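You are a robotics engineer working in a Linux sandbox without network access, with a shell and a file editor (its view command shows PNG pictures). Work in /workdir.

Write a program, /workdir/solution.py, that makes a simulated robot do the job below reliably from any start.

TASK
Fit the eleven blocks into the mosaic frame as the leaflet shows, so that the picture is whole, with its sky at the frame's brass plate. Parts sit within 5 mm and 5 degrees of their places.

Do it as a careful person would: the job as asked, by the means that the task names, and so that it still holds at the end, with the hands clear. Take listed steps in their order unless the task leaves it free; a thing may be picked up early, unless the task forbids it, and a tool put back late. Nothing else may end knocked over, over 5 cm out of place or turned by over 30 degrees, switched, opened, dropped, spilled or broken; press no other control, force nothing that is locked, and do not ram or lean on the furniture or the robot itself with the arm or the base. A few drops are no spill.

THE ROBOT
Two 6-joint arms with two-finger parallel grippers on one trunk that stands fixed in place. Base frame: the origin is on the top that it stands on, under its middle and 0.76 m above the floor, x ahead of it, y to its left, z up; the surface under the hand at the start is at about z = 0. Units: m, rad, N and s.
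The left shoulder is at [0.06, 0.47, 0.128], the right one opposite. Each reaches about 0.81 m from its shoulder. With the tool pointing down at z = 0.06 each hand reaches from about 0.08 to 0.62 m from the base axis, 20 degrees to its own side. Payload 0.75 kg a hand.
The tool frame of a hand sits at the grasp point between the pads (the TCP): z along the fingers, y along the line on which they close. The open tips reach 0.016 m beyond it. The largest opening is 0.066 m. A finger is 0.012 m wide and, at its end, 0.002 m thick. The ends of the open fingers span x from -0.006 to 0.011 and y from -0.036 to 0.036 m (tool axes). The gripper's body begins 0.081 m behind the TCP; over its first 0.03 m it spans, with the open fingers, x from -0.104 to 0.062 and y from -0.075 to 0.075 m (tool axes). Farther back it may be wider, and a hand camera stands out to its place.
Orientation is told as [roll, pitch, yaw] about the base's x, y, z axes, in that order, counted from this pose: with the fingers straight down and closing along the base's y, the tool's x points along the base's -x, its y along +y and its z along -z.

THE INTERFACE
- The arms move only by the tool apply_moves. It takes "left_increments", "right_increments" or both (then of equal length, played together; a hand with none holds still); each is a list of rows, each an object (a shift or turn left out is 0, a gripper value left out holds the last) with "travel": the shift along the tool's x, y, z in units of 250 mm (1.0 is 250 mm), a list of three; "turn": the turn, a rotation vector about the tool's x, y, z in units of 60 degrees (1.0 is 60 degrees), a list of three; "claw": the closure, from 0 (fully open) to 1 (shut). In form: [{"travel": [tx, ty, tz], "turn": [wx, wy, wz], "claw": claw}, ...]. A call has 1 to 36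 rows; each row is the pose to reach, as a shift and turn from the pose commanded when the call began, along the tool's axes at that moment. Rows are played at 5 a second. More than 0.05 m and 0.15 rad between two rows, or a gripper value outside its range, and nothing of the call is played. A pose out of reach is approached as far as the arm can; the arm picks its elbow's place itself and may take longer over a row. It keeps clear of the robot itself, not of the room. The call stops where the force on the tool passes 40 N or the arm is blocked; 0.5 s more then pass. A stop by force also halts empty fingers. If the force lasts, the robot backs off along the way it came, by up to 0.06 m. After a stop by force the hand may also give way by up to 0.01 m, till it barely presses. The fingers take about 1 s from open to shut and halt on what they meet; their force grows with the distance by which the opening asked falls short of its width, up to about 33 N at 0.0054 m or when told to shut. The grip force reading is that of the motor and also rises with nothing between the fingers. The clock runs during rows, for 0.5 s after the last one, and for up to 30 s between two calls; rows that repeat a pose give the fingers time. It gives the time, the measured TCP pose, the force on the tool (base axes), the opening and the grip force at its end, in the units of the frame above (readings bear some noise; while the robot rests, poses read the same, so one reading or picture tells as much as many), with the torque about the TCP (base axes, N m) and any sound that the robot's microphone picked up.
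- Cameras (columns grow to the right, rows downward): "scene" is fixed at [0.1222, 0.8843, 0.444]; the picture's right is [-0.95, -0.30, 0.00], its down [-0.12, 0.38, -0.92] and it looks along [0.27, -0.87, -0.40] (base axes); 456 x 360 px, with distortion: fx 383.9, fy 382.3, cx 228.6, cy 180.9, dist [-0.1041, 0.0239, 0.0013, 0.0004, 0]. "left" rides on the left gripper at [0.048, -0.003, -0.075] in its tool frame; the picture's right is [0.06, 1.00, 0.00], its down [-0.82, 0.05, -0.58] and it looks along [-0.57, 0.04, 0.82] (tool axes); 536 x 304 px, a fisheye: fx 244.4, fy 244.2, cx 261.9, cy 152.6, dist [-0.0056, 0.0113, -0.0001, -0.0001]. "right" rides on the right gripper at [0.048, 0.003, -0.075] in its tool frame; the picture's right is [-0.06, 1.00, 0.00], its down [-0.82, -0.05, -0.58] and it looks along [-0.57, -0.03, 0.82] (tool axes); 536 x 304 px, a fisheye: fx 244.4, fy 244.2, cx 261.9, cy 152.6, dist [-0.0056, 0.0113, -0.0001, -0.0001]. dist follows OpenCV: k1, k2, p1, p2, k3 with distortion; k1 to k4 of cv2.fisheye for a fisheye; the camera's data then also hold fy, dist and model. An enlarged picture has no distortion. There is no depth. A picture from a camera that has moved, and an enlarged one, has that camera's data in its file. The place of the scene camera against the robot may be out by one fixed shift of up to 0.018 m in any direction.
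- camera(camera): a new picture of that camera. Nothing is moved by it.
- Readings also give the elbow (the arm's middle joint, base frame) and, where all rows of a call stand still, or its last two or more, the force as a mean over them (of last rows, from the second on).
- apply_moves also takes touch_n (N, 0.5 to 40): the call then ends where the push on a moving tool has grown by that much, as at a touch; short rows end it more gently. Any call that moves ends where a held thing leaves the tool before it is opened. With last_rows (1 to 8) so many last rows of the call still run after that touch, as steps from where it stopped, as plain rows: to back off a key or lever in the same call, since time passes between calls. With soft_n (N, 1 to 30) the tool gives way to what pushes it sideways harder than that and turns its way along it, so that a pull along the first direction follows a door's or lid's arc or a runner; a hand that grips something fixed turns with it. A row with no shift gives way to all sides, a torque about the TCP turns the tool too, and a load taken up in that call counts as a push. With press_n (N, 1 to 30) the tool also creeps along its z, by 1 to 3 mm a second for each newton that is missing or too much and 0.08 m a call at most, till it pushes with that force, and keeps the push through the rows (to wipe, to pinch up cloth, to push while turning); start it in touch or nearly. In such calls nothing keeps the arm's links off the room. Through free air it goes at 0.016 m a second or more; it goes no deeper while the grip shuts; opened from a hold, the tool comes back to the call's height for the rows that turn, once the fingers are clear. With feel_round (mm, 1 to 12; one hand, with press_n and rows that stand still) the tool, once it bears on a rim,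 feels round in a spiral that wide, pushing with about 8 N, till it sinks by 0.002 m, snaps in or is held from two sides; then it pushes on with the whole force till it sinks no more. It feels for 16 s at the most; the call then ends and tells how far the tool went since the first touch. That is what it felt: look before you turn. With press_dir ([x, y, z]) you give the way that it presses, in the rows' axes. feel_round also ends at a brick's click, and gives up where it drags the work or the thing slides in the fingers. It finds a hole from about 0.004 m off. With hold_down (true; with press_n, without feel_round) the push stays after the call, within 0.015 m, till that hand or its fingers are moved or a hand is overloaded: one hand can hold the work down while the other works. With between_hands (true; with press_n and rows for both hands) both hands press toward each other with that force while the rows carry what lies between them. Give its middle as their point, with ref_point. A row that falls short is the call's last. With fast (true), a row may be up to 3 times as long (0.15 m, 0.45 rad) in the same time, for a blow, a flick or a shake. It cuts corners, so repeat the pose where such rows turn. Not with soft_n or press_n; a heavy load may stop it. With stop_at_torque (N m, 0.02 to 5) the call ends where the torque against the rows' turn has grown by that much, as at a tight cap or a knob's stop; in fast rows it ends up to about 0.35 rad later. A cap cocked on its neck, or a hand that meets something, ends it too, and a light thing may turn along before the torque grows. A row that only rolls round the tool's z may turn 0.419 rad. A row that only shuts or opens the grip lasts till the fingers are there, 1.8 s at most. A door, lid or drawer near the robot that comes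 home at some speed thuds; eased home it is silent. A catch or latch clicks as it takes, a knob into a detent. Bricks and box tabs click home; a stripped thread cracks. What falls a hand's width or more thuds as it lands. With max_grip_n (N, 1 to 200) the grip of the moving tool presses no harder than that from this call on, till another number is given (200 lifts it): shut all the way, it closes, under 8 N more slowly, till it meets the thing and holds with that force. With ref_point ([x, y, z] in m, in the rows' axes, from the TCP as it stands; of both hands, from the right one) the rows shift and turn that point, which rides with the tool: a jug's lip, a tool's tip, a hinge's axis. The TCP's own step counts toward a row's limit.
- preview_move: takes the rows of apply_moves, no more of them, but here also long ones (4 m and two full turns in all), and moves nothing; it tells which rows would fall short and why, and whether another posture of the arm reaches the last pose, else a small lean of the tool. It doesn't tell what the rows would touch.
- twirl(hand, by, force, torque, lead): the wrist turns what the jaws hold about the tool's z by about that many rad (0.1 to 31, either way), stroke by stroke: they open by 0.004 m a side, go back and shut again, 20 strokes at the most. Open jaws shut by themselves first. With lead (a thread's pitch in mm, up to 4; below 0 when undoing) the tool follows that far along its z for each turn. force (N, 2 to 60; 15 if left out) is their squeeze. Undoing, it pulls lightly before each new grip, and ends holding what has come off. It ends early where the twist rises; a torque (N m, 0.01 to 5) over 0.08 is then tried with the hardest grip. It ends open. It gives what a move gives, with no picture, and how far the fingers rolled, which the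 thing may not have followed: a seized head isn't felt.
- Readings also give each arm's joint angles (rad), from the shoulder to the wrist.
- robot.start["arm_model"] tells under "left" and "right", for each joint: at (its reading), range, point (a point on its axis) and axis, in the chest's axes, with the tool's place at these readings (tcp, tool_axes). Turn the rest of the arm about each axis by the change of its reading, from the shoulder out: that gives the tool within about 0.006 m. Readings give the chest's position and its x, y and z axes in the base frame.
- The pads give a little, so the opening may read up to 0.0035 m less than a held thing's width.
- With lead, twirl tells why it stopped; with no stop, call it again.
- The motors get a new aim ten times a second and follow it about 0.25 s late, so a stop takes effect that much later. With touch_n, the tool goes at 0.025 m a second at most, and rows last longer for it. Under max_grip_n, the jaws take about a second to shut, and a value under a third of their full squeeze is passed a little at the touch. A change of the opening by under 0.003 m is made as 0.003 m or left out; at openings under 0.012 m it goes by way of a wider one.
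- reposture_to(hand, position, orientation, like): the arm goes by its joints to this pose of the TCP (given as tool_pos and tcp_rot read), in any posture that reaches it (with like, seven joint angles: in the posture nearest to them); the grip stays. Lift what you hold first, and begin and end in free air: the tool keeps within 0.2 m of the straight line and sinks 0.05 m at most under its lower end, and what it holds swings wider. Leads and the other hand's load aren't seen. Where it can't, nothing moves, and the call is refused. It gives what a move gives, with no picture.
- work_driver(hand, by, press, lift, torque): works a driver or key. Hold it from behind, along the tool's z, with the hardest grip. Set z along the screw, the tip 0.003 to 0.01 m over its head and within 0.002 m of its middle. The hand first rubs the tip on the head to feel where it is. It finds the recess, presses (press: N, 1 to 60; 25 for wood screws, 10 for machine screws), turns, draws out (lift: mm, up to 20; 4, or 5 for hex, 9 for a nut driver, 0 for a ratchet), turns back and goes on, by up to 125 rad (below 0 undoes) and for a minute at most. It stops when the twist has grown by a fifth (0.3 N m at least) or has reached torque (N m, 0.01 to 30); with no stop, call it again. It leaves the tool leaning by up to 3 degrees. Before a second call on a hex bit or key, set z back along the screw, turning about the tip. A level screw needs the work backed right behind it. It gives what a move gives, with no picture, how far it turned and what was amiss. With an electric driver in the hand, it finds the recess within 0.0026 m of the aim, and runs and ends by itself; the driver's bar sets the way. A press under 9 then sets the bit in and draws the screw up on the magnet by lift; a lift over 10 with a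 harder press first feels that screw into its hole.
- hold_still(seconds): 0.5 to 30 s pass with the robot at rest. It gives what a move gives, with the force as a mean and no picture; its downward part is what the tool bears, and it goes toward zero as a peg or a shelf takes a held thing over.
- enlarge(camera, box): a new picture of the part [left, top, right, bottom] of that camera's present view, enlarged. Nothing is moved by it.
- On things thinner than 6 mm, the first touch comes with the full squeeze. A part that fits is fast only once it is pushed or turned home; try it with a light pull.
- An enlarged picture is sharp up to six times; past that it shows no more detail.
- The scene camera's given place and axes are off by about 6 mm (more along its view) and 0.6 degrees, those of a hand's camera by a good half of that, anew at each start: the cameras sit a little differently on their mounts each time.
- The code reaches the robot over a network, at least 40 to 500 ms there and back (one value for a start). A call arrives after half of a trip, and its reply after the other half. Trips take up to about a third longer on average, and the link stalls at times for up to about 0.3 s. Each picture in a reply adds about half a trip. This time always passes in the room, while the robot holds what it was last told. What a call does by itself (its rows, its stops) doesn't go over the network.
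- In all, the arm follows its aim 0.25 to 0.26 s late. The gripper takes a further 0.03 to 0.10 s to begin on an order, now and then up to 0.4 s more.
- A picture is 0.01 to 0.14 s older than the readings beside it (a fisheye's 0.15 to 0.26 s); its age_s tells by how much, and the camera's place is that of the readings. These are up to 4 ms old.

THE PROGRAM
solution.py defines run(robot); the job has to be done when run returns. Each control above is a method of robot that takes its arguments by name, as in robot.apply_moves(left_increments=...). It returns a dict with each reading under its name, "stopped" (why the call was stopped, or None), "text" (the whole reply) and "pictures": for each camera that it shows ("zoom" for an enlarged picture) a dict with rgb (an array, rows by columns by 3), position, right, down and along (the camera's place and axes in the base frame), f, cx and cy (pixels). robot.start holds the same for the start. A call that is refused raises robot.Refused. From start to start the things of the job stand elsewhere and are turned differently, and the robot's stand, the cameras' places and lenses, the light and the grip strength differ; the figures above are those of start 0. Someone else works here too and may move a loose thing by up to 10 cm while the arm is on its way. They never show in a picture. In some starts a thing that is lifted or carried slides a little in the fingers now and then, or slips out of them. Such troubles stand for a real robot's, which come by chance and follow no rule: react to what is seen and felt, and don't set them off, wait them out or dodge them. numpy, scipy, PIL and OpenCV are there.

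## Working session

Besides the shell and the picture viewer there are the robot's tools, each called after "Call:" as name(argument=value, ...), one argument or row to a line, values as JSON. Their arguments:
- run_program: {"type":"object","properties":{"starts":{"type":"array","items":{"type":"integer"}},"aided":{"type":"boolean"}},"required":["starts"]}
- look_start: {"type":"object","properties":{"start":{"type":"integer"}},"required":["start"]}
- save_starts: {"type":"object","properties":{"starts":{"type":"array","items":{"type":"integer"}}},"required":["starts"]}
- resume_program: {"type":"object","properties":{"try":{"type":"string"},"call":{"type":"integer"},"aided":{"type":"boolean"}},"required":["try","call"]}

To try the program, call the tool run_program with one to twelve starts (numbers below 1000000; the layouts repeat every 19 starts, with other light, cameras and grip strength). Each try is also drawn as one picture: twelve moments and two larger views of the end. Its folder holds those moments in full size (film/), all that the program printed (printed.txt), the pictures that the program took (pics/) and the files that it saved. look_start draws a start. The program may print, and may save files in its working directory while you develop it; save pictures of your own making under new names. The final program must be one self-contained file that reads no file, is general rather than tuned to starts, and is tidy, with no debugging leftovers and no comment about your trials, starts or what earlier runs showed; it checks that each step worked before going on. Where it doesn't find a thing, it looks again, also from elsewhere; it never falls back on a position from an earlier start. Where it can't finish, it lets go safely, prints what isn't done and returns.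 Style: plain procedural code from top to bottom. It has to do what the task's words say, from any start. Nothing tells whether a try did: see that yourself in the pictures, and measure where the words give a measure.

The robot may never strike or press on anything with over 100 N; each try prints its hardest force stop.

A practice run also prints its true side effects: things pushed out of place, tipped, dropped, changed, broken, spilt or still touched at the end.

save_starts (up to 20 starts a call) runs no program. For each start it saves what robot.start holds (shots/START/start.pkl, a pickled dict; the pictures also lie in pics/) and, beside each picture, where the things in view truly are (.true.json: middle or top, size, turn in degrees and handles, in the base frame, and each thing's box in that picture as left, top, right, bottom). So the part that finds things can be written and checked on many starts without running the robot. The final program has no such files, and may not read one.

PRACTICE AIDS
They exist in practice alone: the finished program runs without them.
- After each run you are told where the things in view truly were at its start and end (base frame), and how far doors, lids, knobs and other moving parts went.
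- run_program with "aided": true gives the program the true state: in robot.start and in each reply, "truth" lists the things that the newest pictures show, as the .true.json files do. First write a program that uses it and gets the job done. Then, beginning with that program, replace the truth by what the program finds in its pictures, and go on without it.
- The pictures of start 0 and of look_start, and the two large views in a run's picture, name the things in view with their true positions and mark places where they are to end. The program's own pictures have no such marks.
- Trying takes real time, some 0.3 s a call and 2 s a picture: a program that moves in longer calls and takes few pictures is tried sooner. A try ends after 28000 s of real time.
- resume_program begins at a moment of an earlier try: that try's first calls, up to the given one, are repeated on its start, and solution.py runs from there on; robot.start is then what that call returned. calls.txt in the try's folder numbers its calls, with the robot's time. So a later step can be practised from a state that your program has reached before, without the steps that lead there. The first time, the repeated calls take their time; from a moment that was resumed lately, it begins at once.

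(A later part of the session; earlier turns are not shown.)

Call:
run_program(
  starts=[1000,1001,1002,1003,1004,1005,1006,1007,1008,1009,1010,1011],
)

```text
start 1000: the program ran to its end; ended at 647 s after 464 calls; force stops 0; side effects: none; picture: runs/054_start1000/film.png
truly, at the start (base frame, m): square mosaic block middle [0.264, -0.528, 0.015], turned -141.0 degrees; short mosaic block middle [0.39, -0.515, 0.014], turned 92.0 degrees; middling mosaic block middle [0.436, -0.358, 0.019], turned -61.0 degrees; corner mosaic block middle [0.29, -0.37, 0.019], turned -2.0 degrees; hook mosaic block middle [0.283, -0.278, 0.019], turned 159.0 degrees; tee mosaic block middle [0.425, 0.06, 0.019], turned -90.0 degrees; notched mosaic block middle [0.292, 0.173, 0.019], turned -88.0 degrees; thick mosaic block middle [0.408, -0.285, 0.019], turned 91.0 degrees; long mosaic block middle [0.269, 0.293, 0.019], turned -52.0 degrees; zigzag mosaic block middle [0.292, 0.085, 0.019], turned -92.0 degrees; boot mosaic block middle [0.408, 0.173, 0.019], turned 90.0 degrees; drying box door middle [0.501, -0.326, 0.127], turned to 0.0 degrees (shut 0.0, open 110.0); mosaic frame middle [0.35, -0.1, 0.021], turned -90.0 degrees; mosaic leaflet middle [0.555, 0.08, 0.143], turned -90.0 degrees; mosaic work board middle [0.35, -0.1, 0.008], turned -90.0 degrees; drying box plug middle [0.42, -0.698, 0.16], turned 180.0 degrees
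truly, at the end (base frame, m): square mosaic block middle [0.408, -0.029, 0.031], turned -90.0 degrees; short mosaic block middle [0.408, -0.07, 0.031], turned -90.0 degrees; middling mosaic block middle [0.393, -0.098, 0.031], turned -91.0 degrees; corner mosaic block middle [0.408, -0.141, 0.031], turned -90.0 degrees; hook mosaic block middle [0.393, -0.17, 0.031], turned -90.0 degrees; tee mosaic block middle [0.338, -0.029, 0.031], turned -90.0 degrees; notched mosaic block middle [0.338, -0.056, 0.031], turned -90.0 degrees; thick mosaic block middle [0.338, -0.139, 0.031], turned -90.0 degrees; long mosaic block middle [0.282, -0.057, 0.031], turned -90.0 degrees; zigzag mosaic block middle [0.31, -0.112, 0.031], turned -90.0 degrees; boot mosaic block middle [0.309, -0.167, 0.031], turned -89.0 degrees; drying box door middle [0.501, -0.326, 0.127], turned to 0.0 degrees (shut 0.0, open 110.0); paint cup middle [0.42, 0.35, 0.03], turned -90.0 degrees; glue bowl middle [0.42, 0.465, 0.021], turned -90.0 degrees; drying box knob middle [0.494, -0.504, 0.08], turned to -35.0 degrees (shut -35.0, open 35.0); bead jar lid middle [0.57, 0.36, 0.087], turned -90.0 degrees
truly, parts that move: drying box door turns from 0 (shut) to 110 (open) degrees: 0 at the start, 0 to 0 on the way, 0 at the end; drying box knob turns from -35 (shut) to 35 (open) degrees: -35 at the start, -35 to -35 on the way, -35 at the end
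Setback: the square block lies differently than was thought.
Setback: the long block caught on a neighbour.
The picture is whole.

start 1001: the program ran to its end; ended at 705 s after 504 calls; force stops 0; side effects: none; picture: runs/054_start1001/film.png
truly, at the start (base frame, m): square mosaic block middle [0.28, -0.377, 0.019], turned -123.0 degrees; short mosaic block middle [0.397, -0.41, 0.017], turned 5.0 degrees; middling mosaic block middle [0.438, -0.276, 0.019], turned 4.0 degrees; corner mosaic block middle [0.135, -0.291, 0.01], turned 151.0 degrees; hook mosaic block middle [0.311, -0.205, 0.019], turned -158.0 degrees; tee mosaic block middle [0.396, 0.185, 0.019], turned -82.0 degrees; notched mosaic block middle [0.292, 0.273, 0.019], turned -88.0 degrees; thick mosaic block middle [0.408, -0.185, 0.019], turned 91.0 degrees; long mosaic block middle [0.327, 0.364, 0.019], turned -151.0 degrees; zigzag mosaic block middle [0.292, 0.185, 0.019], turned -92.0 degrees; boot mosaic block middle [0.408, 0.273, 0.019], turned 90.0 degrees; drying box door middle [0.501, -0.226, 0.127], turned to 0.0 degrees (shut 0.0, open 110.0); mosaic frame middle [0.35, 0.0, 0.021], turned -90.0 degrees; mosaic work board middle [0.35, 0.0, 0.008], turned -90.0 degrees; mosaic leaflet middle [0.555, 0.18, 0.143], turned -90.0 degrees; press screw middle [0.72, 0.169, 0.203], turned to 0.0 degrees (shut 0.0, open 1620.0)
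truly, at the end (base frame, m): square mosaic block middle [0.409, 0.075, 0.031], turned -90.0 degrees; short mosaic block middle [0.409, 0.033, 0.031], turned -90.0 degrees; middling mosaic block middle [0.395, 0.004, 0.031], turned -90.0 degrees; corner mosaic block middle [0.409, -0.038, 0.031], turned -89.0 degrees; hook mosaic block middle [0.395, -0.067, 0.031], turned -90.0 degrees; tee mosaic block middle [0.339, 0.074, 0.031], turned -90.0 degrees; notched mosaic block middle [0.339, 0.047, 0.031], turned -90.0 degrees; thick mosaic block middle [0.339, -0.037, 0.031], turned -90.0 degrees; long mosaic block middle [0.283, 0.046, 0.031], turned -90.0 degrees; zigzag mosaic block middle [0.311, -0.009, 0.031], turned -90.0 degrees; boot mosaic block middle [0.31, -0.066, 0.031], turned -90.0 degrees; paint cup middle [0.42, 0.45, 0.03], turned -90.0 degrees; drying box plug middle [0.42, -0.598, 0.16], turned 180.0 degrees; drying box knob middle [0.494, -0.404, 0.08], turned to -35.0 degrees (shut -35.0, open 35.0); drying box door middle [0.501, -0.226, 0.127], turned to 0.0 degrees (shut 0.0, open 110.0); glue bowl middle [0.42, 0.565, 0.021], turned -90.0 degrees
truly, parts that move: drying box door turns from 0 (shut) to 110 (open) degrees: 0 at the start, 0 to 0 on the way, 0 at the end; press screw turns from 0 (shut) to 1620 (open) degrees: 0 at the start, 0 to 0 on the way, 0 at the end; drying box knob turns from -35 (shut) to 35 (open) degrees: -35 at the start, -35 to -35 on the way, -35 at the end
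The picture is whole.

start 1002: the program ran to its end; ended at 724 s after 512 calls; force stops 0; side effects: none; picture: runs/054_start1002/film.png
truly, at the start (base frame, m): square mosaic block middle [0.22, -0.425, 0.017], turned 45.0 degrees; short mosaic block middle [0.319, -0.427, 0.019], turned 46.0 degrees; middling mosaic block middle [0.472, -0.379, 0.019], turned -161.0 degrees; corner mosaic block middle [0.273, -0.33, 0.019], turned 33.0 degrees; hook mosaic block middle [0.292, -0.235, 0.019], turned -89.0 degrees; tee mosaic block middle [0.395, 0.129, 0.019], turned 61.0 degrees; notched mosaic block middle [0.305, 0.25, 0.019], turned -171.0 degrees; thick mosaic block middle [0.436, -0.238, 0.019], turned 103.0 degrees; long mosaic block middle [0.314, 0.345, 0.019], turned 166.0 degrees; zigzag mosaic block middle [0.283, 0.136, 0.019], turned -2.0 degrees; boot mosaic block middle [0.408, 0.223, 0.019], turned 90.0 degrees; mosaic leaflet middle [0.555, 0.13, 0.143], turned -90.0 degrees; mosaic frame middle [0.35, -0.05, 0.021], turned -90.0 degrees; mosaic work board middle [0.35, -0.05, 0.008], turned -90.0 degrees; drying box door middle [0.501, -0.276, 0.127], turned to -0.0 degrees (shut 0.0, open 110.0); paint cup middle [0.42, 0.4, 0.03], turned -90.0 degrees
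truly, at the end (base frame, m): square mosaic block middle [0.408, 0.021, 0.031], turned -90.0 degrees; short mosaic block middle [0.408, -0.02, 0.031], turned -90.0 degrees; middling mosaic block middle [0.393, -0.049, 0.031], turned -91.0 degrees; corner mosaic block middle [0.407, -0.092, 0.031], turned -90.0 degrees; hook mosaic block middle [0.393, -0.12, 0.031], turned -90.0 degrees; tee mosaic block middle [0.338, 0.021, 0.031], turned -90.0 degrees; notched mosaic block middle [0.338, -0.006, 0.031], turned -90.0 degrees; thick mosaic block middle [0.338, -0.09, 0.031], turned -91.0 degrees; long mosaic block middle [0.282, -0.006, 0.031], turned -90.0 degrees; zigzag mosaic block middle [0.31, -0.062, 0.031], turned -90.0 degrees; boot mosaic block middle [0.309, -0.118, 0.031], turned -91.0 degrees; paint cup middle [0.42, 0.4, 0.03], turned -90.0 degrees; drying box knob middle [0.494, -0.454, 0.08], turned to -35.0 degrees (shut -35.0, open 35.0); drying box door middle [0.501, -0.276, 0.127], turned to -0.0 degrees (shut 0.0, open 110.0); glue bowl middle [0.42, 0.515, 0.021], turned -90.0 degrees; drying box plug middle [0.42, -0.648, 0.16], turned 180.0 degrees
truly, parts that move: drying box door turns from 0 (shut) to 110 (open) degrees: -0 at the start, -0 to -0 on the way, -0 at the end; drying box knob turns from -35 (shut) to 35 (open) degrees: -35 at the start, -35 to -35 on the way, -35 at the end
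Setback: the right arm was stopped: stopped in row 4 (right hand): the held thing left the tool; the commanded pose is now the measured one.
The picture is whole.

start 1003: the program ran to its end; ended at 792 s after 478 calls; force stops 0; side effects: none; picture: runs/054_start1003/film.png
truly, at the start (base frame, m): square mosaic block middle [0.242, -0.541, 0.01], turned 180.0 degrees; short mosaic block middle [0.467, -0.431, 0.019], turned -88.0 degrees; middling mosaic block middle [0.408, -0.37, 0.019], turned 92.0 degrees; corner mosaic block middle [0.246, -0.396, 0.019], turned -112.0 degrees; hook mosaic block middle [0.292, -0.285, 0.019], turned -89.0 degrees; tee mosaic block middle [0.408, 0.085, 0.019], turned 89.0 degrees; notched mosaic block middle [0.292, 0.173, 0.019], turned -88.0 degrees; thick mosaic block middle [0.408, -0.285, 0.019], turned 91.0 degrees; long mosaic block middle [0.296, 0.272, 0.019], turned 81.0 degrees; zigzag mosaic block middle [0.271, 0.07, 0.019], turned 118.0 degrees; boot mosaic block middle [0.408, 0.173, 0.019], turned 90.0 degrees; drying box door middle [0.501, -0.326, 0.127], turned to -0.0 degrees (shut 0.0, open 110.0); mosaic frame middle [0.35, -0.1, 0.021], turned -90.0 degrees; mosaic work board middle [0.35, -0.1, 0.008], turned -90.0 degrees; mosaic leaflet middle [0.555, 0.08, 0.143], turned -90.0 degrees; paint cup middle [0.42, 0.35, 0.03], turned -90.0 degrees
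truly, at the end (base frame, m): square mosaic block middle [0.409, -0.026, 0.031], turned -90.0 degrees; short mosaic block middle [0.409, -0.068, 0.031], turned -90.0 degrees; middling mosaic block middle [0.395, -0.096, 0.031], turned -90.0 degrees; corner mosaic block middle [0.409, -0.138, 0.031], turned -89.0 degrees; hook mosaic block middle [0.395, -0.168, 0.031], turned -90.0 degrees; tee mosaic block middle [0.34, -0.027, 0.031], turned -90.0 degrees; notched mosaic block middle [0.34, -0.054, 0.031], turned -90.0 degrees; thick mosaic block middle [0.339, -0.138, 0.031], turned -90.0 degrees; long mosaic block middle [0.283, -0.055, 0.031], turned -90.0 degrees; zigzag mosaic block middle [0.312, -0.11, 0.031], turned -90.0 degrees; boot mosaic block middle [0.311, -0.165, 0.031], turned -90.0 degrees; drying box door middle [0.501, -0.326, 0.127], turned to -0.0 degrees (shut 0.0, open 110.0); paint cup middle [0.42, 0.35, 0.03], turned -90.0 degrees; glue bowl middle [0.42, 0.465, 0.021], turned -90.0 degrees; drying box knob middle [0.494, -0.504, 0.08], turned to -35.0 degrees (shut -35.0, open 35.0); bead jar lid middle [0.57, 0.36, 0.087], turned -90.0 degrees
truly, parts that move: drying box door turns from 0 (shut) to 110 (open) degrees: -0 at the start, -0 to -0 on the way, -0 at the end; drying box knob turns from -35 (shut) to 35 (open) degrees: -35 at the start, -35 to -35 on the way, -35 at the end
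The picture is whole.

start 1004: the program ran to its end; ended at 744 s after 535 calls; force stops 0; side effects: none; picture: runs/054_start1004/film.png
truly, at the start (base frame, m): square mosaic block middle [0.25, -0.468, 0.01], turned -71.0 degrees; short mosaic block middle [0.353, -0.387, 0.019], turned 100.0 degrees; middling mosaic block middle [0.408, -0.27, 0.019], turned 92.0 degrees; corner mosaic block middle [0.17, -0.332, 0.01], turned -56.0 degrees; hook mosaic block middle [0.278, -0.207, 0.019], turned -64.0 degrees; tee mosaic block middle [0.408, 0.185, 0.019], turned 89.0 degrees; notched mosaic block middle [0.292, 0.273, 0.019], turned -88.0 degrees; thick mosaic block middle [0.408, -0.185, 0.019], turned 91.0 degrees; long mosaic block middle [0.266, 0.383, 0.019], turned 40.0 degrees; zigzag mosaic block middle [0.302, 0.166, 0.019], turned -84.0 degrees; boot mosaic block middle [0.427, 0.319, 0.019], turned 178.0 degrees; drying box door middle [0.501, -0.226, 0.127], turned to 0.0 degrees (shut 0.0, open 110.0); mosaic frame middle [0.35, 0.0, 0.021], turned -90.0 degrees; mosaic work board middle [0.35, 0.0, 0.008], turned -90.0 degrees; mosaic leaflet middle [0.555, 0.18, 0.143], turned -90.0 degrees; drying box knob middle [0.494, -0.404, 0.08], turned to -35.0 degrees (shut -35.0, open 35.0)
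truly, at the end (base frame, m): square mosaic block middle [0.409, 0.073, 0.031], turned -90.0 degrees; short mosaic block middle [0.409, 0.031, 0.031], turned -90.0 degrees; middling mosaic block middle [0.394, 0.002, 0.031], turned -90.0 degrees; corner mosaic block middle [0.409, -0.041, 0.031], turned -89.0 degrees; hook mosaic block middle [0.395, -0.069, 0.031], turned -90.0 degrees; tee mosaic block middle [0.339, 0.072, 0.031], turned -90.0 degrees; notched mosaic block middle [0.339, 0.044, 0.031], turned -90.0 degrees; thick mosaic block middle [0.339, -0.039, 0.031], turned -90.0 degrees; long mosaic block middle [0.283, 0.045, 0.031], turned -90.0 degrees; zigzag mosaic block middle [0.31, -0.011, 0.031], turned -90.0 degrees; boot mosaic block middle [0.31, -0.067, 0.031], turned -90.0 degrees; paint cup middle [0.42, 0.45, 0.03], turned -90.0 degrees; drying box plug middle [0.42, -0.598, 0.16], turned 180.0 degrees; drying box knob middle [0.494, -0.404, 0.08], turned to -35.0 degrees (shut -35.0, open 35.0); drying box door middle [0.501, -0.226, 0.127], turned to 0.0 degrees (shut 0.0, open 110.0); glue bowl middle [0.42, 0.565, 0.021], turned -90.0 degrees
truly, parts that move: drying box door turns from 0 (shut) to 110 (open) degrees: 0 at the start, 0 to 0 on the way, 0 at the end; drying box knob turns from -35 (shut) to 35 (open) degrees: -35 at the start, -35 to -35 on the way, -35 at the end
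The picture is whole.

start 1005: the program ran to its end; ended at 642 s after 438 calls; force stops 0; side effects: none; picture: runs/054_start1005/film.png
truly, at the start (base frame, m): square mosaic block middle [0.264, -0.494, 0.019], turned 157.0 degrees; short mosaic block middle [0.431, -0.397, 0.019], turned -55.0 degrees; middling mosaic block middle [0.372, -0.373, 0.019], turned 179.0 degrees; corner mosaic block middle [0.215, -0.382, 0.017], turned -140.0 degrees; hook mosaic block middle [0.292, -0.285, 0.019], turned -89.0 degrees; tee mosaic block middle [0.408, 0.085, 0.019], turned 89.0 degrees; notched mosaic block middle [0.28, 0.163, 0.019], turned 101.0 degrees; thick mosaic block middle [0.408, -0.285, 0.019], turned 91.0 degrees; long mosaic block middle [0.281, 0.276, 0.019], turned 84.0 degrees; zigzag mosaic block middle [0.292, 0.085, 0.019], turned -92.0 degrees; boot mosaic block middle [0.408, 0.173, 0.019], turned 90.0 degrees; mosaic frame middle [0.35, -0.1, 0.021], turned -90.0 degrees; mosaic work board middle [0.35, -0.1, 0.008], turned -90.0 degrees; drying box door middle [0.501, -0.326, 0.127], turned to 0.0 degrees (shut 0.0, open 110.0); mosaic leaflet middle [0.555, 0.08, 0.143], turned -90.0 degrees; paint cup middle [0.42, 0.35, 0.03], turned -90.0 degrees
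truly, at the end (base frame, m): square mosaic block middle [0.408, -0.027, 0.031], turned -90.0 degrees; short mosaic block middle [0.408, -0.069, 0.031], turned -90.0 degrees; middling mosaic block middle [0.394, -0.097, 0.031], turned -91.0 degrees; corner mosaic block middle [0.408, -0.141, 0.031], turned -90.0 degrees; hook mosaic block middle [0.394, -0.169, 0.031], turned -90.0 degrees; tee mosaic block middle [0.339, -0.028, 0.031], turned -90.0 degrees; notched mosaic block middle [0.339, -0.055, 0.031], turned -90.0 degrees; thick mosaic block middle [0.339, -0.138, 0.031], turned -90.0 degrees; long mosaic block middle [0.283, -0.055, 0.031], turned -90.0 degrees; zigzag mosaic block middle [0.311, -0.11, 0.031], turned -90.0 degrees; boot mosaic block middle [0.311, -0.166, 0.031], turned -90.0 degrees; drying box door middle [0.501, -0.326, 0.127], turned to 0.0 degrees (shut 0.0, open 110.0); paint cup middle [0.42, 0.35, 0.03], turned -90.0 degrees; glue bowl middle [0.42, 0.465, 0.021], turned -90.0 degrees; drying box knob middle [0.494, -0.504, 0.08], turned to -35.0 degrees (shut -35.0, open 35.0); bead jar lid middle [0.57, 0.36, 0.087], turned -90.0 degrees
truly, parts that move: drying box door turns from 0 (shut) to 110 (open) degrees: 0 at the start, 0 to 0 on the way, 0 at the end; drying box knob turns from -35 (shut) to 35 (open) degrees: -35 at the start, -35 to -35 on the way, -35 at the end
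Setback: the hook block lies differently than was thought.
The picture is whole.

start 1006: the program ran to its end; ended at 668 s after 465 calls; force stops 0; side effects: none; picture: runs/054_start1006/film.png
truly, at the start (base frame, m): square mosaic block middle [0.274, -0.57, 0.01], turned 35.0 degrees; short mosaic block middle [0.42, -0.487, 0.019], turned -115.0 degrees; middling mosaic block middle [0.408, -0.37, 0.019], turned 92.0 degrees; corner mosaic block middle [0.213, -0.447, 0.015], turned -83.0 degrees; hook mosaic block middle [0.292, -0.285, 0.019], turned -89.0 degrees; tee mosaic block middle [0.408, 0.085, 0.019], turned 89.0 degrees; notched mosaic block middle [0.292, 0.173, 0.019], turned -88.0 degrees; thick mosaic block middle [0.408, -0.285, 0.019], turned 91.0 degrees; long mosaic block middle [0.343, 0.256, 0.019], turned -174.0 degrees; zigzag mosaic block middle [0.292, 0.085, 0.019], turned -92.0 degrees; boot mosaic block middle [0.408, 0.173, 0.019], turned 90.0 degrees; drying box door middle [0.501, -0.326, 0.127], turned to 0.0 degrees (shut 0.0, open 110.0); mosaic frame middle [0.35, -0.1, 0.021], turned -90.0 degrees; mosaic work board middle [0.35, -0.1, 0.008], turned -90.0 degrees; mosaic leaflet middle [0.555, 0.08, 0.143], turned -90.0 degrees; drying box plug middle [0.42, -0.698, 0.16], turned 180.0 degrees
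truly, at the end (base frame, m): square mosaic block middle [0.408, -0.028, 0.031], turned -90.0 degrees; short mosaic block middle [0.408, -0.069, 0.031], turned -90.0 degrees; middling mosaic block middle [0.394, -0.097, 0.031], turned -90.0 degrees; corner mosaic block middle [0.408, -0.139, 0.031], turned -90.0 degrees; hook mosaic block middle [0.394, -0.169, 0.031], turned -90.0 degrees; tee mosaic block middle [0.339, -0.028, 0.031], turned -90.0 degrees; notched mosaic block middle [0.339, -0.055, 0.031], turned -90.0 degrees; thick mosaic block middle [0.339, -0.138, 0.031], turned -90.0 degrees; long mosaic block middle [0.283, -0.056, 0.031], turned -90.0 degrees; zigzag mosaic block middle [0.31, -0.111, 0.031], turned -90.0 degrees; boot mosaic block middle [0.31, -0.167, 0.031], turned -90.0 degrees; drying box door middle [0.501, -0.326, 0.127], turned to 0.0 degrees (shut 0.0, open 110.0); paint cup middle [0.42, 0.35, 0.03], turned -90.0 degrees; glue bowl middle [0.42, 0.465, 0.021], turned -90.0 degrees; drying box knob middle [0.494, -0.504, 0.08], turned to -35.0 degrees (shut -35.0, open 35.0); bead jar lid middle [0.57, 0.36, 0.087], turned -90.0 degrees
truly, parts that move: drying box door turns from 0 (shut) to 110 (open) degrees: 0 at the start, 0 to 0 on the way, 0 at the end; drying box knob turns from -35 (shut) to 35 (open) degrees: -35 at the start, -35 to -35 on the way, -35 at the end
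The picture is whole.

start 1007: the program ran to its end; ended at 809 s after 497 calls; force stops 0; side effects: none; picture: runs/054_start1007/film.png
truly, at the start (base frame, m): square mosaic block middle [0.257, -0.454, 0.01], turned -144.0 degrees; short mosaic block middle [0.407, -0.367, 0.019], turned -175.0 degrees; middling mosaic block middle [0.408, -0.27, 0.019], turned 92.0 degrees; corner mosaic block middle [0.209, -0.289, 0.015], turned -18.0 degrees; hook mosaic block middle [0.311, -0.197, 0.019], turned -89.0 degrees; tee mosaic block middle [0.408, 0.185, 0.019], turned 89.0 degrees; notched mosaic block middle [0.292, 0.273, 0.019], turned -88.0 degrees; thick mosaic block middle [0.408, -0.185, 0.019], turned 91.0 degrees; long mosaic block middle [0.303, 0.411, 0.018], turned 78.0 degrees; zigzag mosaic block middle [0.292, 0.185, 0.019], turned -92.0 degrees; boot mosaic block middle [0.408, 0.273, 0.019], turned 90.0 degrees; drying box door middle [0.501, -0.226, 0.127], turned to 0.0 degrees (shut 0.0, open 110.0); mosaic frame middle [0.35, 0.0, 0.021], turned -90.0 degrees; mosaic work board middle [0.35, 0.0, 0.008], turned -90.0 degrees; mosaic leaflet middle [0.555, 0.18, 0.143], turned -90.0 degrees; paint cup middle [0.42, 0.45, 0.03], turned -90.0 degrees
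truly, at the end (base frame, m): square mosaic block middle [0.408, 0.072, 0.031], turned -90.0 degrees; short mosaic block middle [0.408, 0.031, 0.031], turned -90.0 degrees; middling mosaic block middle [0.394, 0.002, 0.031], turned -90.0 degrees; corner mosaic block middle [0.408, -0.04, 0.031], turned -90.0 degrees; hook mosaic block middle [0.394, -0.069, 0.031], turned -90.0 degrees; tee mosaic block middle [0.339, 0.071, 0.031], turned -90.0 degrees; notched mosaic block middle [0.339, 0.044, 0.031], turned -90.0 degrees; thick mosaic block middle [0.339, -0.039, 0.031], turned -90.0 degrees; long mosaic block middle [0.283, 0.044, 0.031], turned -90.0 degrees; zigzag mosaic block middle [0.31, -0.012, 0.031], turned -90.0 degrees; boot mosaic block middle [0.31, -0.067, 0.031], turned -90.0 degrees; paint cup middle [0.42, 0.45, 0.03], turned -90.0 degrees; drying box plug middle [0.42, -0.598, 0.16], turned 180.0 degrees; drying box knob middle [0.494, -0.404, 0.08], turned to -35.0 degrees (shut -35.0, open 35.0); drying box door middle [0.501, -0.226, 0.127], turned to 0.0 degrees (shut 0.0, open 110.0); glue bowl middle [0.42, 0.565, 0.021], turned -90.0 degrees
truly, parts that move: drying box door turns from 0 (shut) to 110 (open) degrees: 0 at the start, 0 to 0 on the way, 0 at the end; drying box knob turns from -35 (shut) to 35 (open) degrees: -35 at the start, -35 to -35 on the way, -35 at the end
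Setback: the corner block is not where it was.
The picture is whole.

start 1008: the program ran to its end; ended at 706 s after 510 calls; force stops 0; side effects: none; picture: runs/054_start1008/film.png
truly, at the start (base frame, m): square mosaic block middle [0.279, -0.428, 0.015], turned 165.0 degrees; short mosaic block middle [0.365, -0.362, 0.019], turned -102.0 degrees; middling mosaic block middle [0.479, -0.317, 0.015], turned 0.0 degrees; corner mosaic block middle [0.267, -0.269, 0.019], turned -126.0 degrees; hook mosaic block middle [0.292, -0.185, 0.019], turned -89.0 degrees; tee mosaic block middle [0.419, 0.17, 0.019], turned 95.0 degrees; notched mosaic block middle [0.275, 0.28, 0.019], turned -67.0 degrees; thick mosaic block middle [0.431, -0.208, 0.019], turned 72.0 degrees; long mosaic block middle [0.269, 0.395, 0.019], turned 45.0 degrees; zigzag mosaic block middle [0.275, 0.176, 0.019], turned -65.0 degrees; boot mosaic block middle [0.408, 0.273, 0.019], turned 90.0 degrees; mosaic frame middle [0.35, 0.0, 0.021], turned -90.0 degrees; mosaic work board middle [0.35, 0.0, 0.008], turned -90.0 degrees; mosaic leaflet middle [0.555, 0.18, 0.143], turned -90.0 degrees; drying box door middle [0.501, -0.226, 0.127], turned to -0.0 degrees (shut 0.0, open 110.0); paint cup middle [0.42, 0.45, 0.03], turned -90.0 degrees
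truly, at the end (base frame, m): square mosaic block middle [0.407, 0.071, 0.031], turned -90.0 degrees; short mosaic block middle [0.407, 0.03, 0.031], turned -90.0 degrees; middling mosaic block middle [0.393, 0.002, 0.031], turned -91.0 degrees; corner mosaic block middle [0.407, -0.042, 0.031], turned -90.0 degrees; hook mosaic block middle [0.393, -0.07, 0.031], turned -90.0 degrees; tee mosaic block middle [0.338, 0.071, 0.031], turned -90.0 degrees; notched mosaic block middle [0.338, 0.044, 0.031], turned -90.0 degrees; thick mosaic block middle [0.338, -0.039, 0.031], turned -90.0 degrees; long mosaic block middle [0.283, 0.044, 0.031], turned -90.0 degrees; zigzag mosaic block middle [0.31, -0.012, 0.031], turned -90.0 degrees; boot mosaic block middle [0.31, -0.067, 0.031], turned -90.0 degrees; paint cup middle [0.42, 0.45, 0.03], turned -90.0 degrees; drying box plug middle [0.42, -0.598, 0.16], turned -180.0 degrees; drying box knob middle [0.494, -0.404, 0.08], turned to -35.0 degrees (shut -35.0, open 35.0); drying box door middle [0.501, -0.226, 0.127], turned to -0.0 degrees (shut 0.0, open 110.0); glue bowl middle [0.42, 0.565, 0.021], turned -90.0 degrees
truly, parts that move: drying box door turns from 0 (shut) to 110 (open) degrees: -0 at the start, -0 to -0 on the way, -0 at the end; drying box knob turns from -35 (shut) to 35 (open) degrees: -35 at the start, -35 to -35 on the way, -35 at the end
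The picture is whole.

start 1009: the program ran to its end; ended at 711 s after 519 calls; force stops 0; side effects: none; picture: runs/054_start1009/film.png
truly, at the start (base frame, m): square mosaic block middle [0.289, -0.426, 0.019], turned -66.0 degrees; short mosaic block middle [0.409, -0.42, 0.019], turned 73.0 degrees; middling mosaic block middle [0.398, -0.349, 0.019], turned 65.0 degrees; corner mosaic block middle [0.21, -0.325, 0.016], turned -163.0 degrees; hook mosaic block middle [0.295, -0.208, 0.019], turned 93.0 degrees; tee mosaic block middle [0.408, 0.135, 0.019], turned 89.0 degrees; notched mosaic block middle [0.292, 0.223, 0.019], turned -88.0 degrees; thick mosaic block middle [0.408, -0.235, 0.019], turned 91.0 degrees; long mosaic block middle [0.315, 0.3, 0.019], turned 1.0 degrees; zigzag mosaic block middle [0.292, 0.135, 0.019], turned -92.0 degrees; boot mosaic block middle [0.408, 0.223, 0.019], turned 90.0 degrees; mosaic frame middle [0.35, -0.05, 0.021], turned -90.0 degrees; drying box door middle [0.501, -0.276, 0.127], turned to 0.0 degrees (shut 0.0, open 110.0); mosaic leaflet middle [0.555, 0.13, 0.143], turned -90.0 degrees; mosaic work board middle [0.35, -0.05, 0.008], turned -90.0 degrees; paint cup middle [0.42, 0.4, 0.03], turned -90.0 degrees
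truly, at the end (base frame, m): square mosaic block middle [0.408, 0.022, 0.031], turned -90.0 degrees; short mosaic block middle [0.408, -0.019, 0.031], turned -90.0 degrees; middling mosaic block middle [0.394, -0.048, 0.031], turned -91.0 degrees; corner mosaic block middle [0.408, -0.091, 0.031], turned -90.0 degrees; hook mosaic block middle [0.394, -0.119, 0.031], turned -90.0 degrees; tee mosaic block middle [0.339, 0.022, 0.031], turned -90.0 degrees; notched mosaic block middle [0.339, -0.005, 0.031], turned -90.0 degrees; thick mosaic block middle [0.338, -0.089, 0.031], turned -91.0 degrees; long mosaic block middle [0.283, -0.006, 0.031], turned -90.0 degrees; zigzag mosaic block middle [0.31, -0.061, 0.031], turned -90.0 degrees; boot mosaic block middle [0.309, -0.117, 0.031], turned -91.0 degrees; paint cup middle [0.42, 0.4, 0.03], turned -90.0 degrees; drying box knob middle [0.494, -0.454, 0.08], turned to -35.0 degrees (shut -35.0, open 35.0); drying box door middle [0.501, -0.276, 0.127], turned to 0.0 degrees (shut 0.0, open 110.0); glue bowl middle [0.42, 0.515, 0.021], turned -90.0 degrees; drying box plug middle [0.42, -0.648, 0.16], turned 180.0 degrees
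truly, parts that move: drying box door turns from 0 (shut) to 110 (open) degrees: 0 at the start, 0 to 0 on the way, 0 at the end; drying box knob turns from -35 (shut) to 35 (open) degrees: -35 at the start, -35 to -35 on the way, -35 at the end
Setback: the tee block lies differently than was thought.
The picture is whole.

start 1010: the program ran to its end; ended at 828 s after 516 calls; force stops 0; side effects: none; picture: runs/054_start1010/film.png
truly, at the start (base frame, m): square mosaic block middle [0.248, -0.389, 0.019], turned -141.0 degrees; short mosaic block middle [0.401, -0.366, 0.019], turned 142.0 degrees; middling mosaic block middle [0.408, -0.27, 0.019], turned 92.0 degrees; corner mosaic block middle [0.213, -0.285, 0.015], turned 176.0 degrees; hook mosaic block middle [0.272, -0.192, 0.019], turned 31.0 degrees; tee mosaic block middle [0.439, 0.179, 0.019], turned -1.0 degrees; notched mosaic block middle [0.292, 0.273, 0.019], turned -88.0 degrees; thick mosaic block middle [0.466, -0.178, 0.019], turned -178.0 degrees; long mosaic block middle [0.299, 0.402, 0.019], turned -30.0 degrees; zigzag mosaic block middle [0.292, 0.185, 0.019], turned -92.0 degrees; boot mosaic block middle [0.408, 0.273, 0.019], turned 90.0 degrees; mosaic leaflet middle [0.555, 0.18, 0.143], turned -90.0 degrees; drying box door middle [0.501, -0.226, 0.127], turned to -0.0 degrees (shut 0.0, open 110.0); mosaic frame middle [0.35, 0.0, 0.021], turned -90.0 degrees; mosaic work board middle [0.35, 0.0, 0.008], turned -90.0 degrees; paint cup middle [0.42, 0.45, 0.03], turned -90.0 degrees
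truly, at the end (base frame, m): square mosaic block middle [0.408, 0.071, 0.031], turned -90.0 degrees; short mosaic block middle [0.407, 0.03, 0.031], turned -90.0 degrees; middling mosaic block middle [0.393, 0.001, 0.031], turned -90.0 degrees; corner mosaic block middle [0.407, -0.042, 0.031], turned -90.0 degrees; hook mosaic block middle [0.393, -0.07, 0.031], turned -90.0 degrees; tee mosaic block middle [0.338, 0.071, 0.031], turned -90.0 degrees; notched mosaic block middle [0.338, 0.044, 0.031], turned -90.0 degrees; thick mosaic block middle [0.338, -0.04, 0.031], turned -90.0 degrees; long mosaic block middle [0.283, 0.043, 0.031], turned -90.0 degrees; zigzag mosaic block middle [0.309, -0.012, 0.031], turned -90.0 degrees; boot mosaic block middle [0.309, -0.068, 0.031], turned -90.0 degrees; paint cup middle [0.42, 0.45, 0.03], turned -90.0 degrees; drying box plug middle [0.42, -0.598, 0.16], turned 180.0 degrees; drying box knob middle [0.494, -0.404, 0.08], turned to -35.0 degrees (shut -35.0, open 35.0); drying box door middle [0.501, -0.226, 0.127], turned to -0.0 degrees (shut 0.0, open 110.0); glue bowl middle [0.42, 0.565, 0.021], turned -90.0 degrees
truly, parts that move: drying box door turns from 0 (shut) to 110 (open) degrees: -0 at the start, -0 to -0 on the way, -0 at the end; drying box knob turns from -35 (shut) to 35 (open) degrees: -35 at the start, -35 to -35 on the way, -35 at the end
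The picture is whole.

start 1011: the program ran to its end; ended at 904 s after 550 calls; force stops 0; side effects: none; picture: runs/054_start1011/film.png
truly, at the start (base frame, m): square mosaic block middle [0.29, -0.355, 0.019], turned -178.0 degrees; short mosaic block middle [0.41, -0.353, 0.019], turned 30.0 degrees; middling mosaic block middle [0.374, -0.265, 0.019], turned -72.0 degrees; corner mosaic block middle [0.158, -0.337, 0.01], turned -121.0 degrees; hook mosaic block middle [0.25, -0.201, 0.019], turned 118.0 degrees; tee mosaic block middle [0.408, 0.185, 0.019], turned 89.0 degrees; notched mosaic block middle [0.292, 0.273, 0.019], turned -88.0 degrees; thick mosaic block middle [0.408, -0.185, 0.019], turned 91.0 degrees; long mosaic block middle [0.269, 0.375, 0.019], turned -178.0 degrees; zigzag mosaic block middle [0.273, 0.187, 0.019], turned -100.0 degrees; boot mosaic block middle [0.408, 0.273, 0.019], turned 90.0 degrees; mosaic leaflet middle [0.555, 0.18, 0.143], turned -90.0 degrees; drying box door middle [0.501, -0.226, 0.127], turned to 0.0 degrees (shut 0.0, open 110.0); mosaic frame middle [0.35, 0.0, 0.021], turned -90.0 degrees; mosaic work board middle [0.35, 0.0, 0.008], turned -90.0 degrees; paint cup middle [0.42, 0.45, 0.03], turned -90.0 degrees
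truly, at the end (base frame, m): square mosaic block middle [0.408, 0.071, 0.031], turned -90.0 degrees; short mosaic block middle [0.408, 0.03, 0.031], turned -90.0 degrees; middling mosaic block middle [0.393, 0.001, 0.031], turned -91.0 degrees; corner mosaic block middle [0.407, -0.042, 0.031], turned -90.0 degrees; hook mosaic block middle [0.393, -0.07, 0.031], turned -90.0 degrees; tee mosaic block middle [0.338, 0.071, 0.031], turned -90.0 degrees; notched mosaic block middle [0.338, 0.044, 0.031], turned -90.0 degrees; thick mosaic block middle [0.338, -0.04, 0.031], turned -90.0 degrees; long mosaic block middle [0.282, 0.043, 0.031], turned -90.0 degrees; zigzag mosaic block middle [0.31, -0.012, 0.031], turned -90.0 degrees; boot mosaic block middle [0.31, -0.068, 0.031], turned -90.0 degrees; paint cup middle [0.42, 0.45, 0.03], turned -90.0 degrees; drying box plug middle [0.42, -0.598, 0.16], turned 180.0 degrees; drying box knob middle [0.494, -0.404, 0.08], turned to -35.0 degrees (shut -35.0, open 35.0); drying box door middle [0.501, -0.226, 0.127], turned to 0.0 degrees (shut 0.0, open 110.0); glue bowl middle [0.42, 0.565, 0.021], turned -90.0 degrees
truly, parts that move: drying box door turns from 0 (shut) to 110 (open) degrees: 0 at the start, 0 to 0 on the way, 0 at the end; drying box knob turns from -35 (shut) to 35 (open) degrees: -35 at the start, -35 to -35 on the way, -35 at the end
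Setback: the right arm was stopped: stopped in row 14 (right hand): the held thing left the tool; the commanded pose is now the measured one.
The picture is whole.
```

```bash
cd /workdir && cmp solution.py bak/final_054.py && echo same && wc -l solution.py && ls runs | tail -15
```

```text
same
2166 solution.py
053_start507
053_start508
053_start509
054_start1000
054_start1001
054_start1002
054_start1003
054_start1004
054_start1005
054_start1006
054_start1007
054_start1008
054_start1009
054_start1010
054_start1011
```

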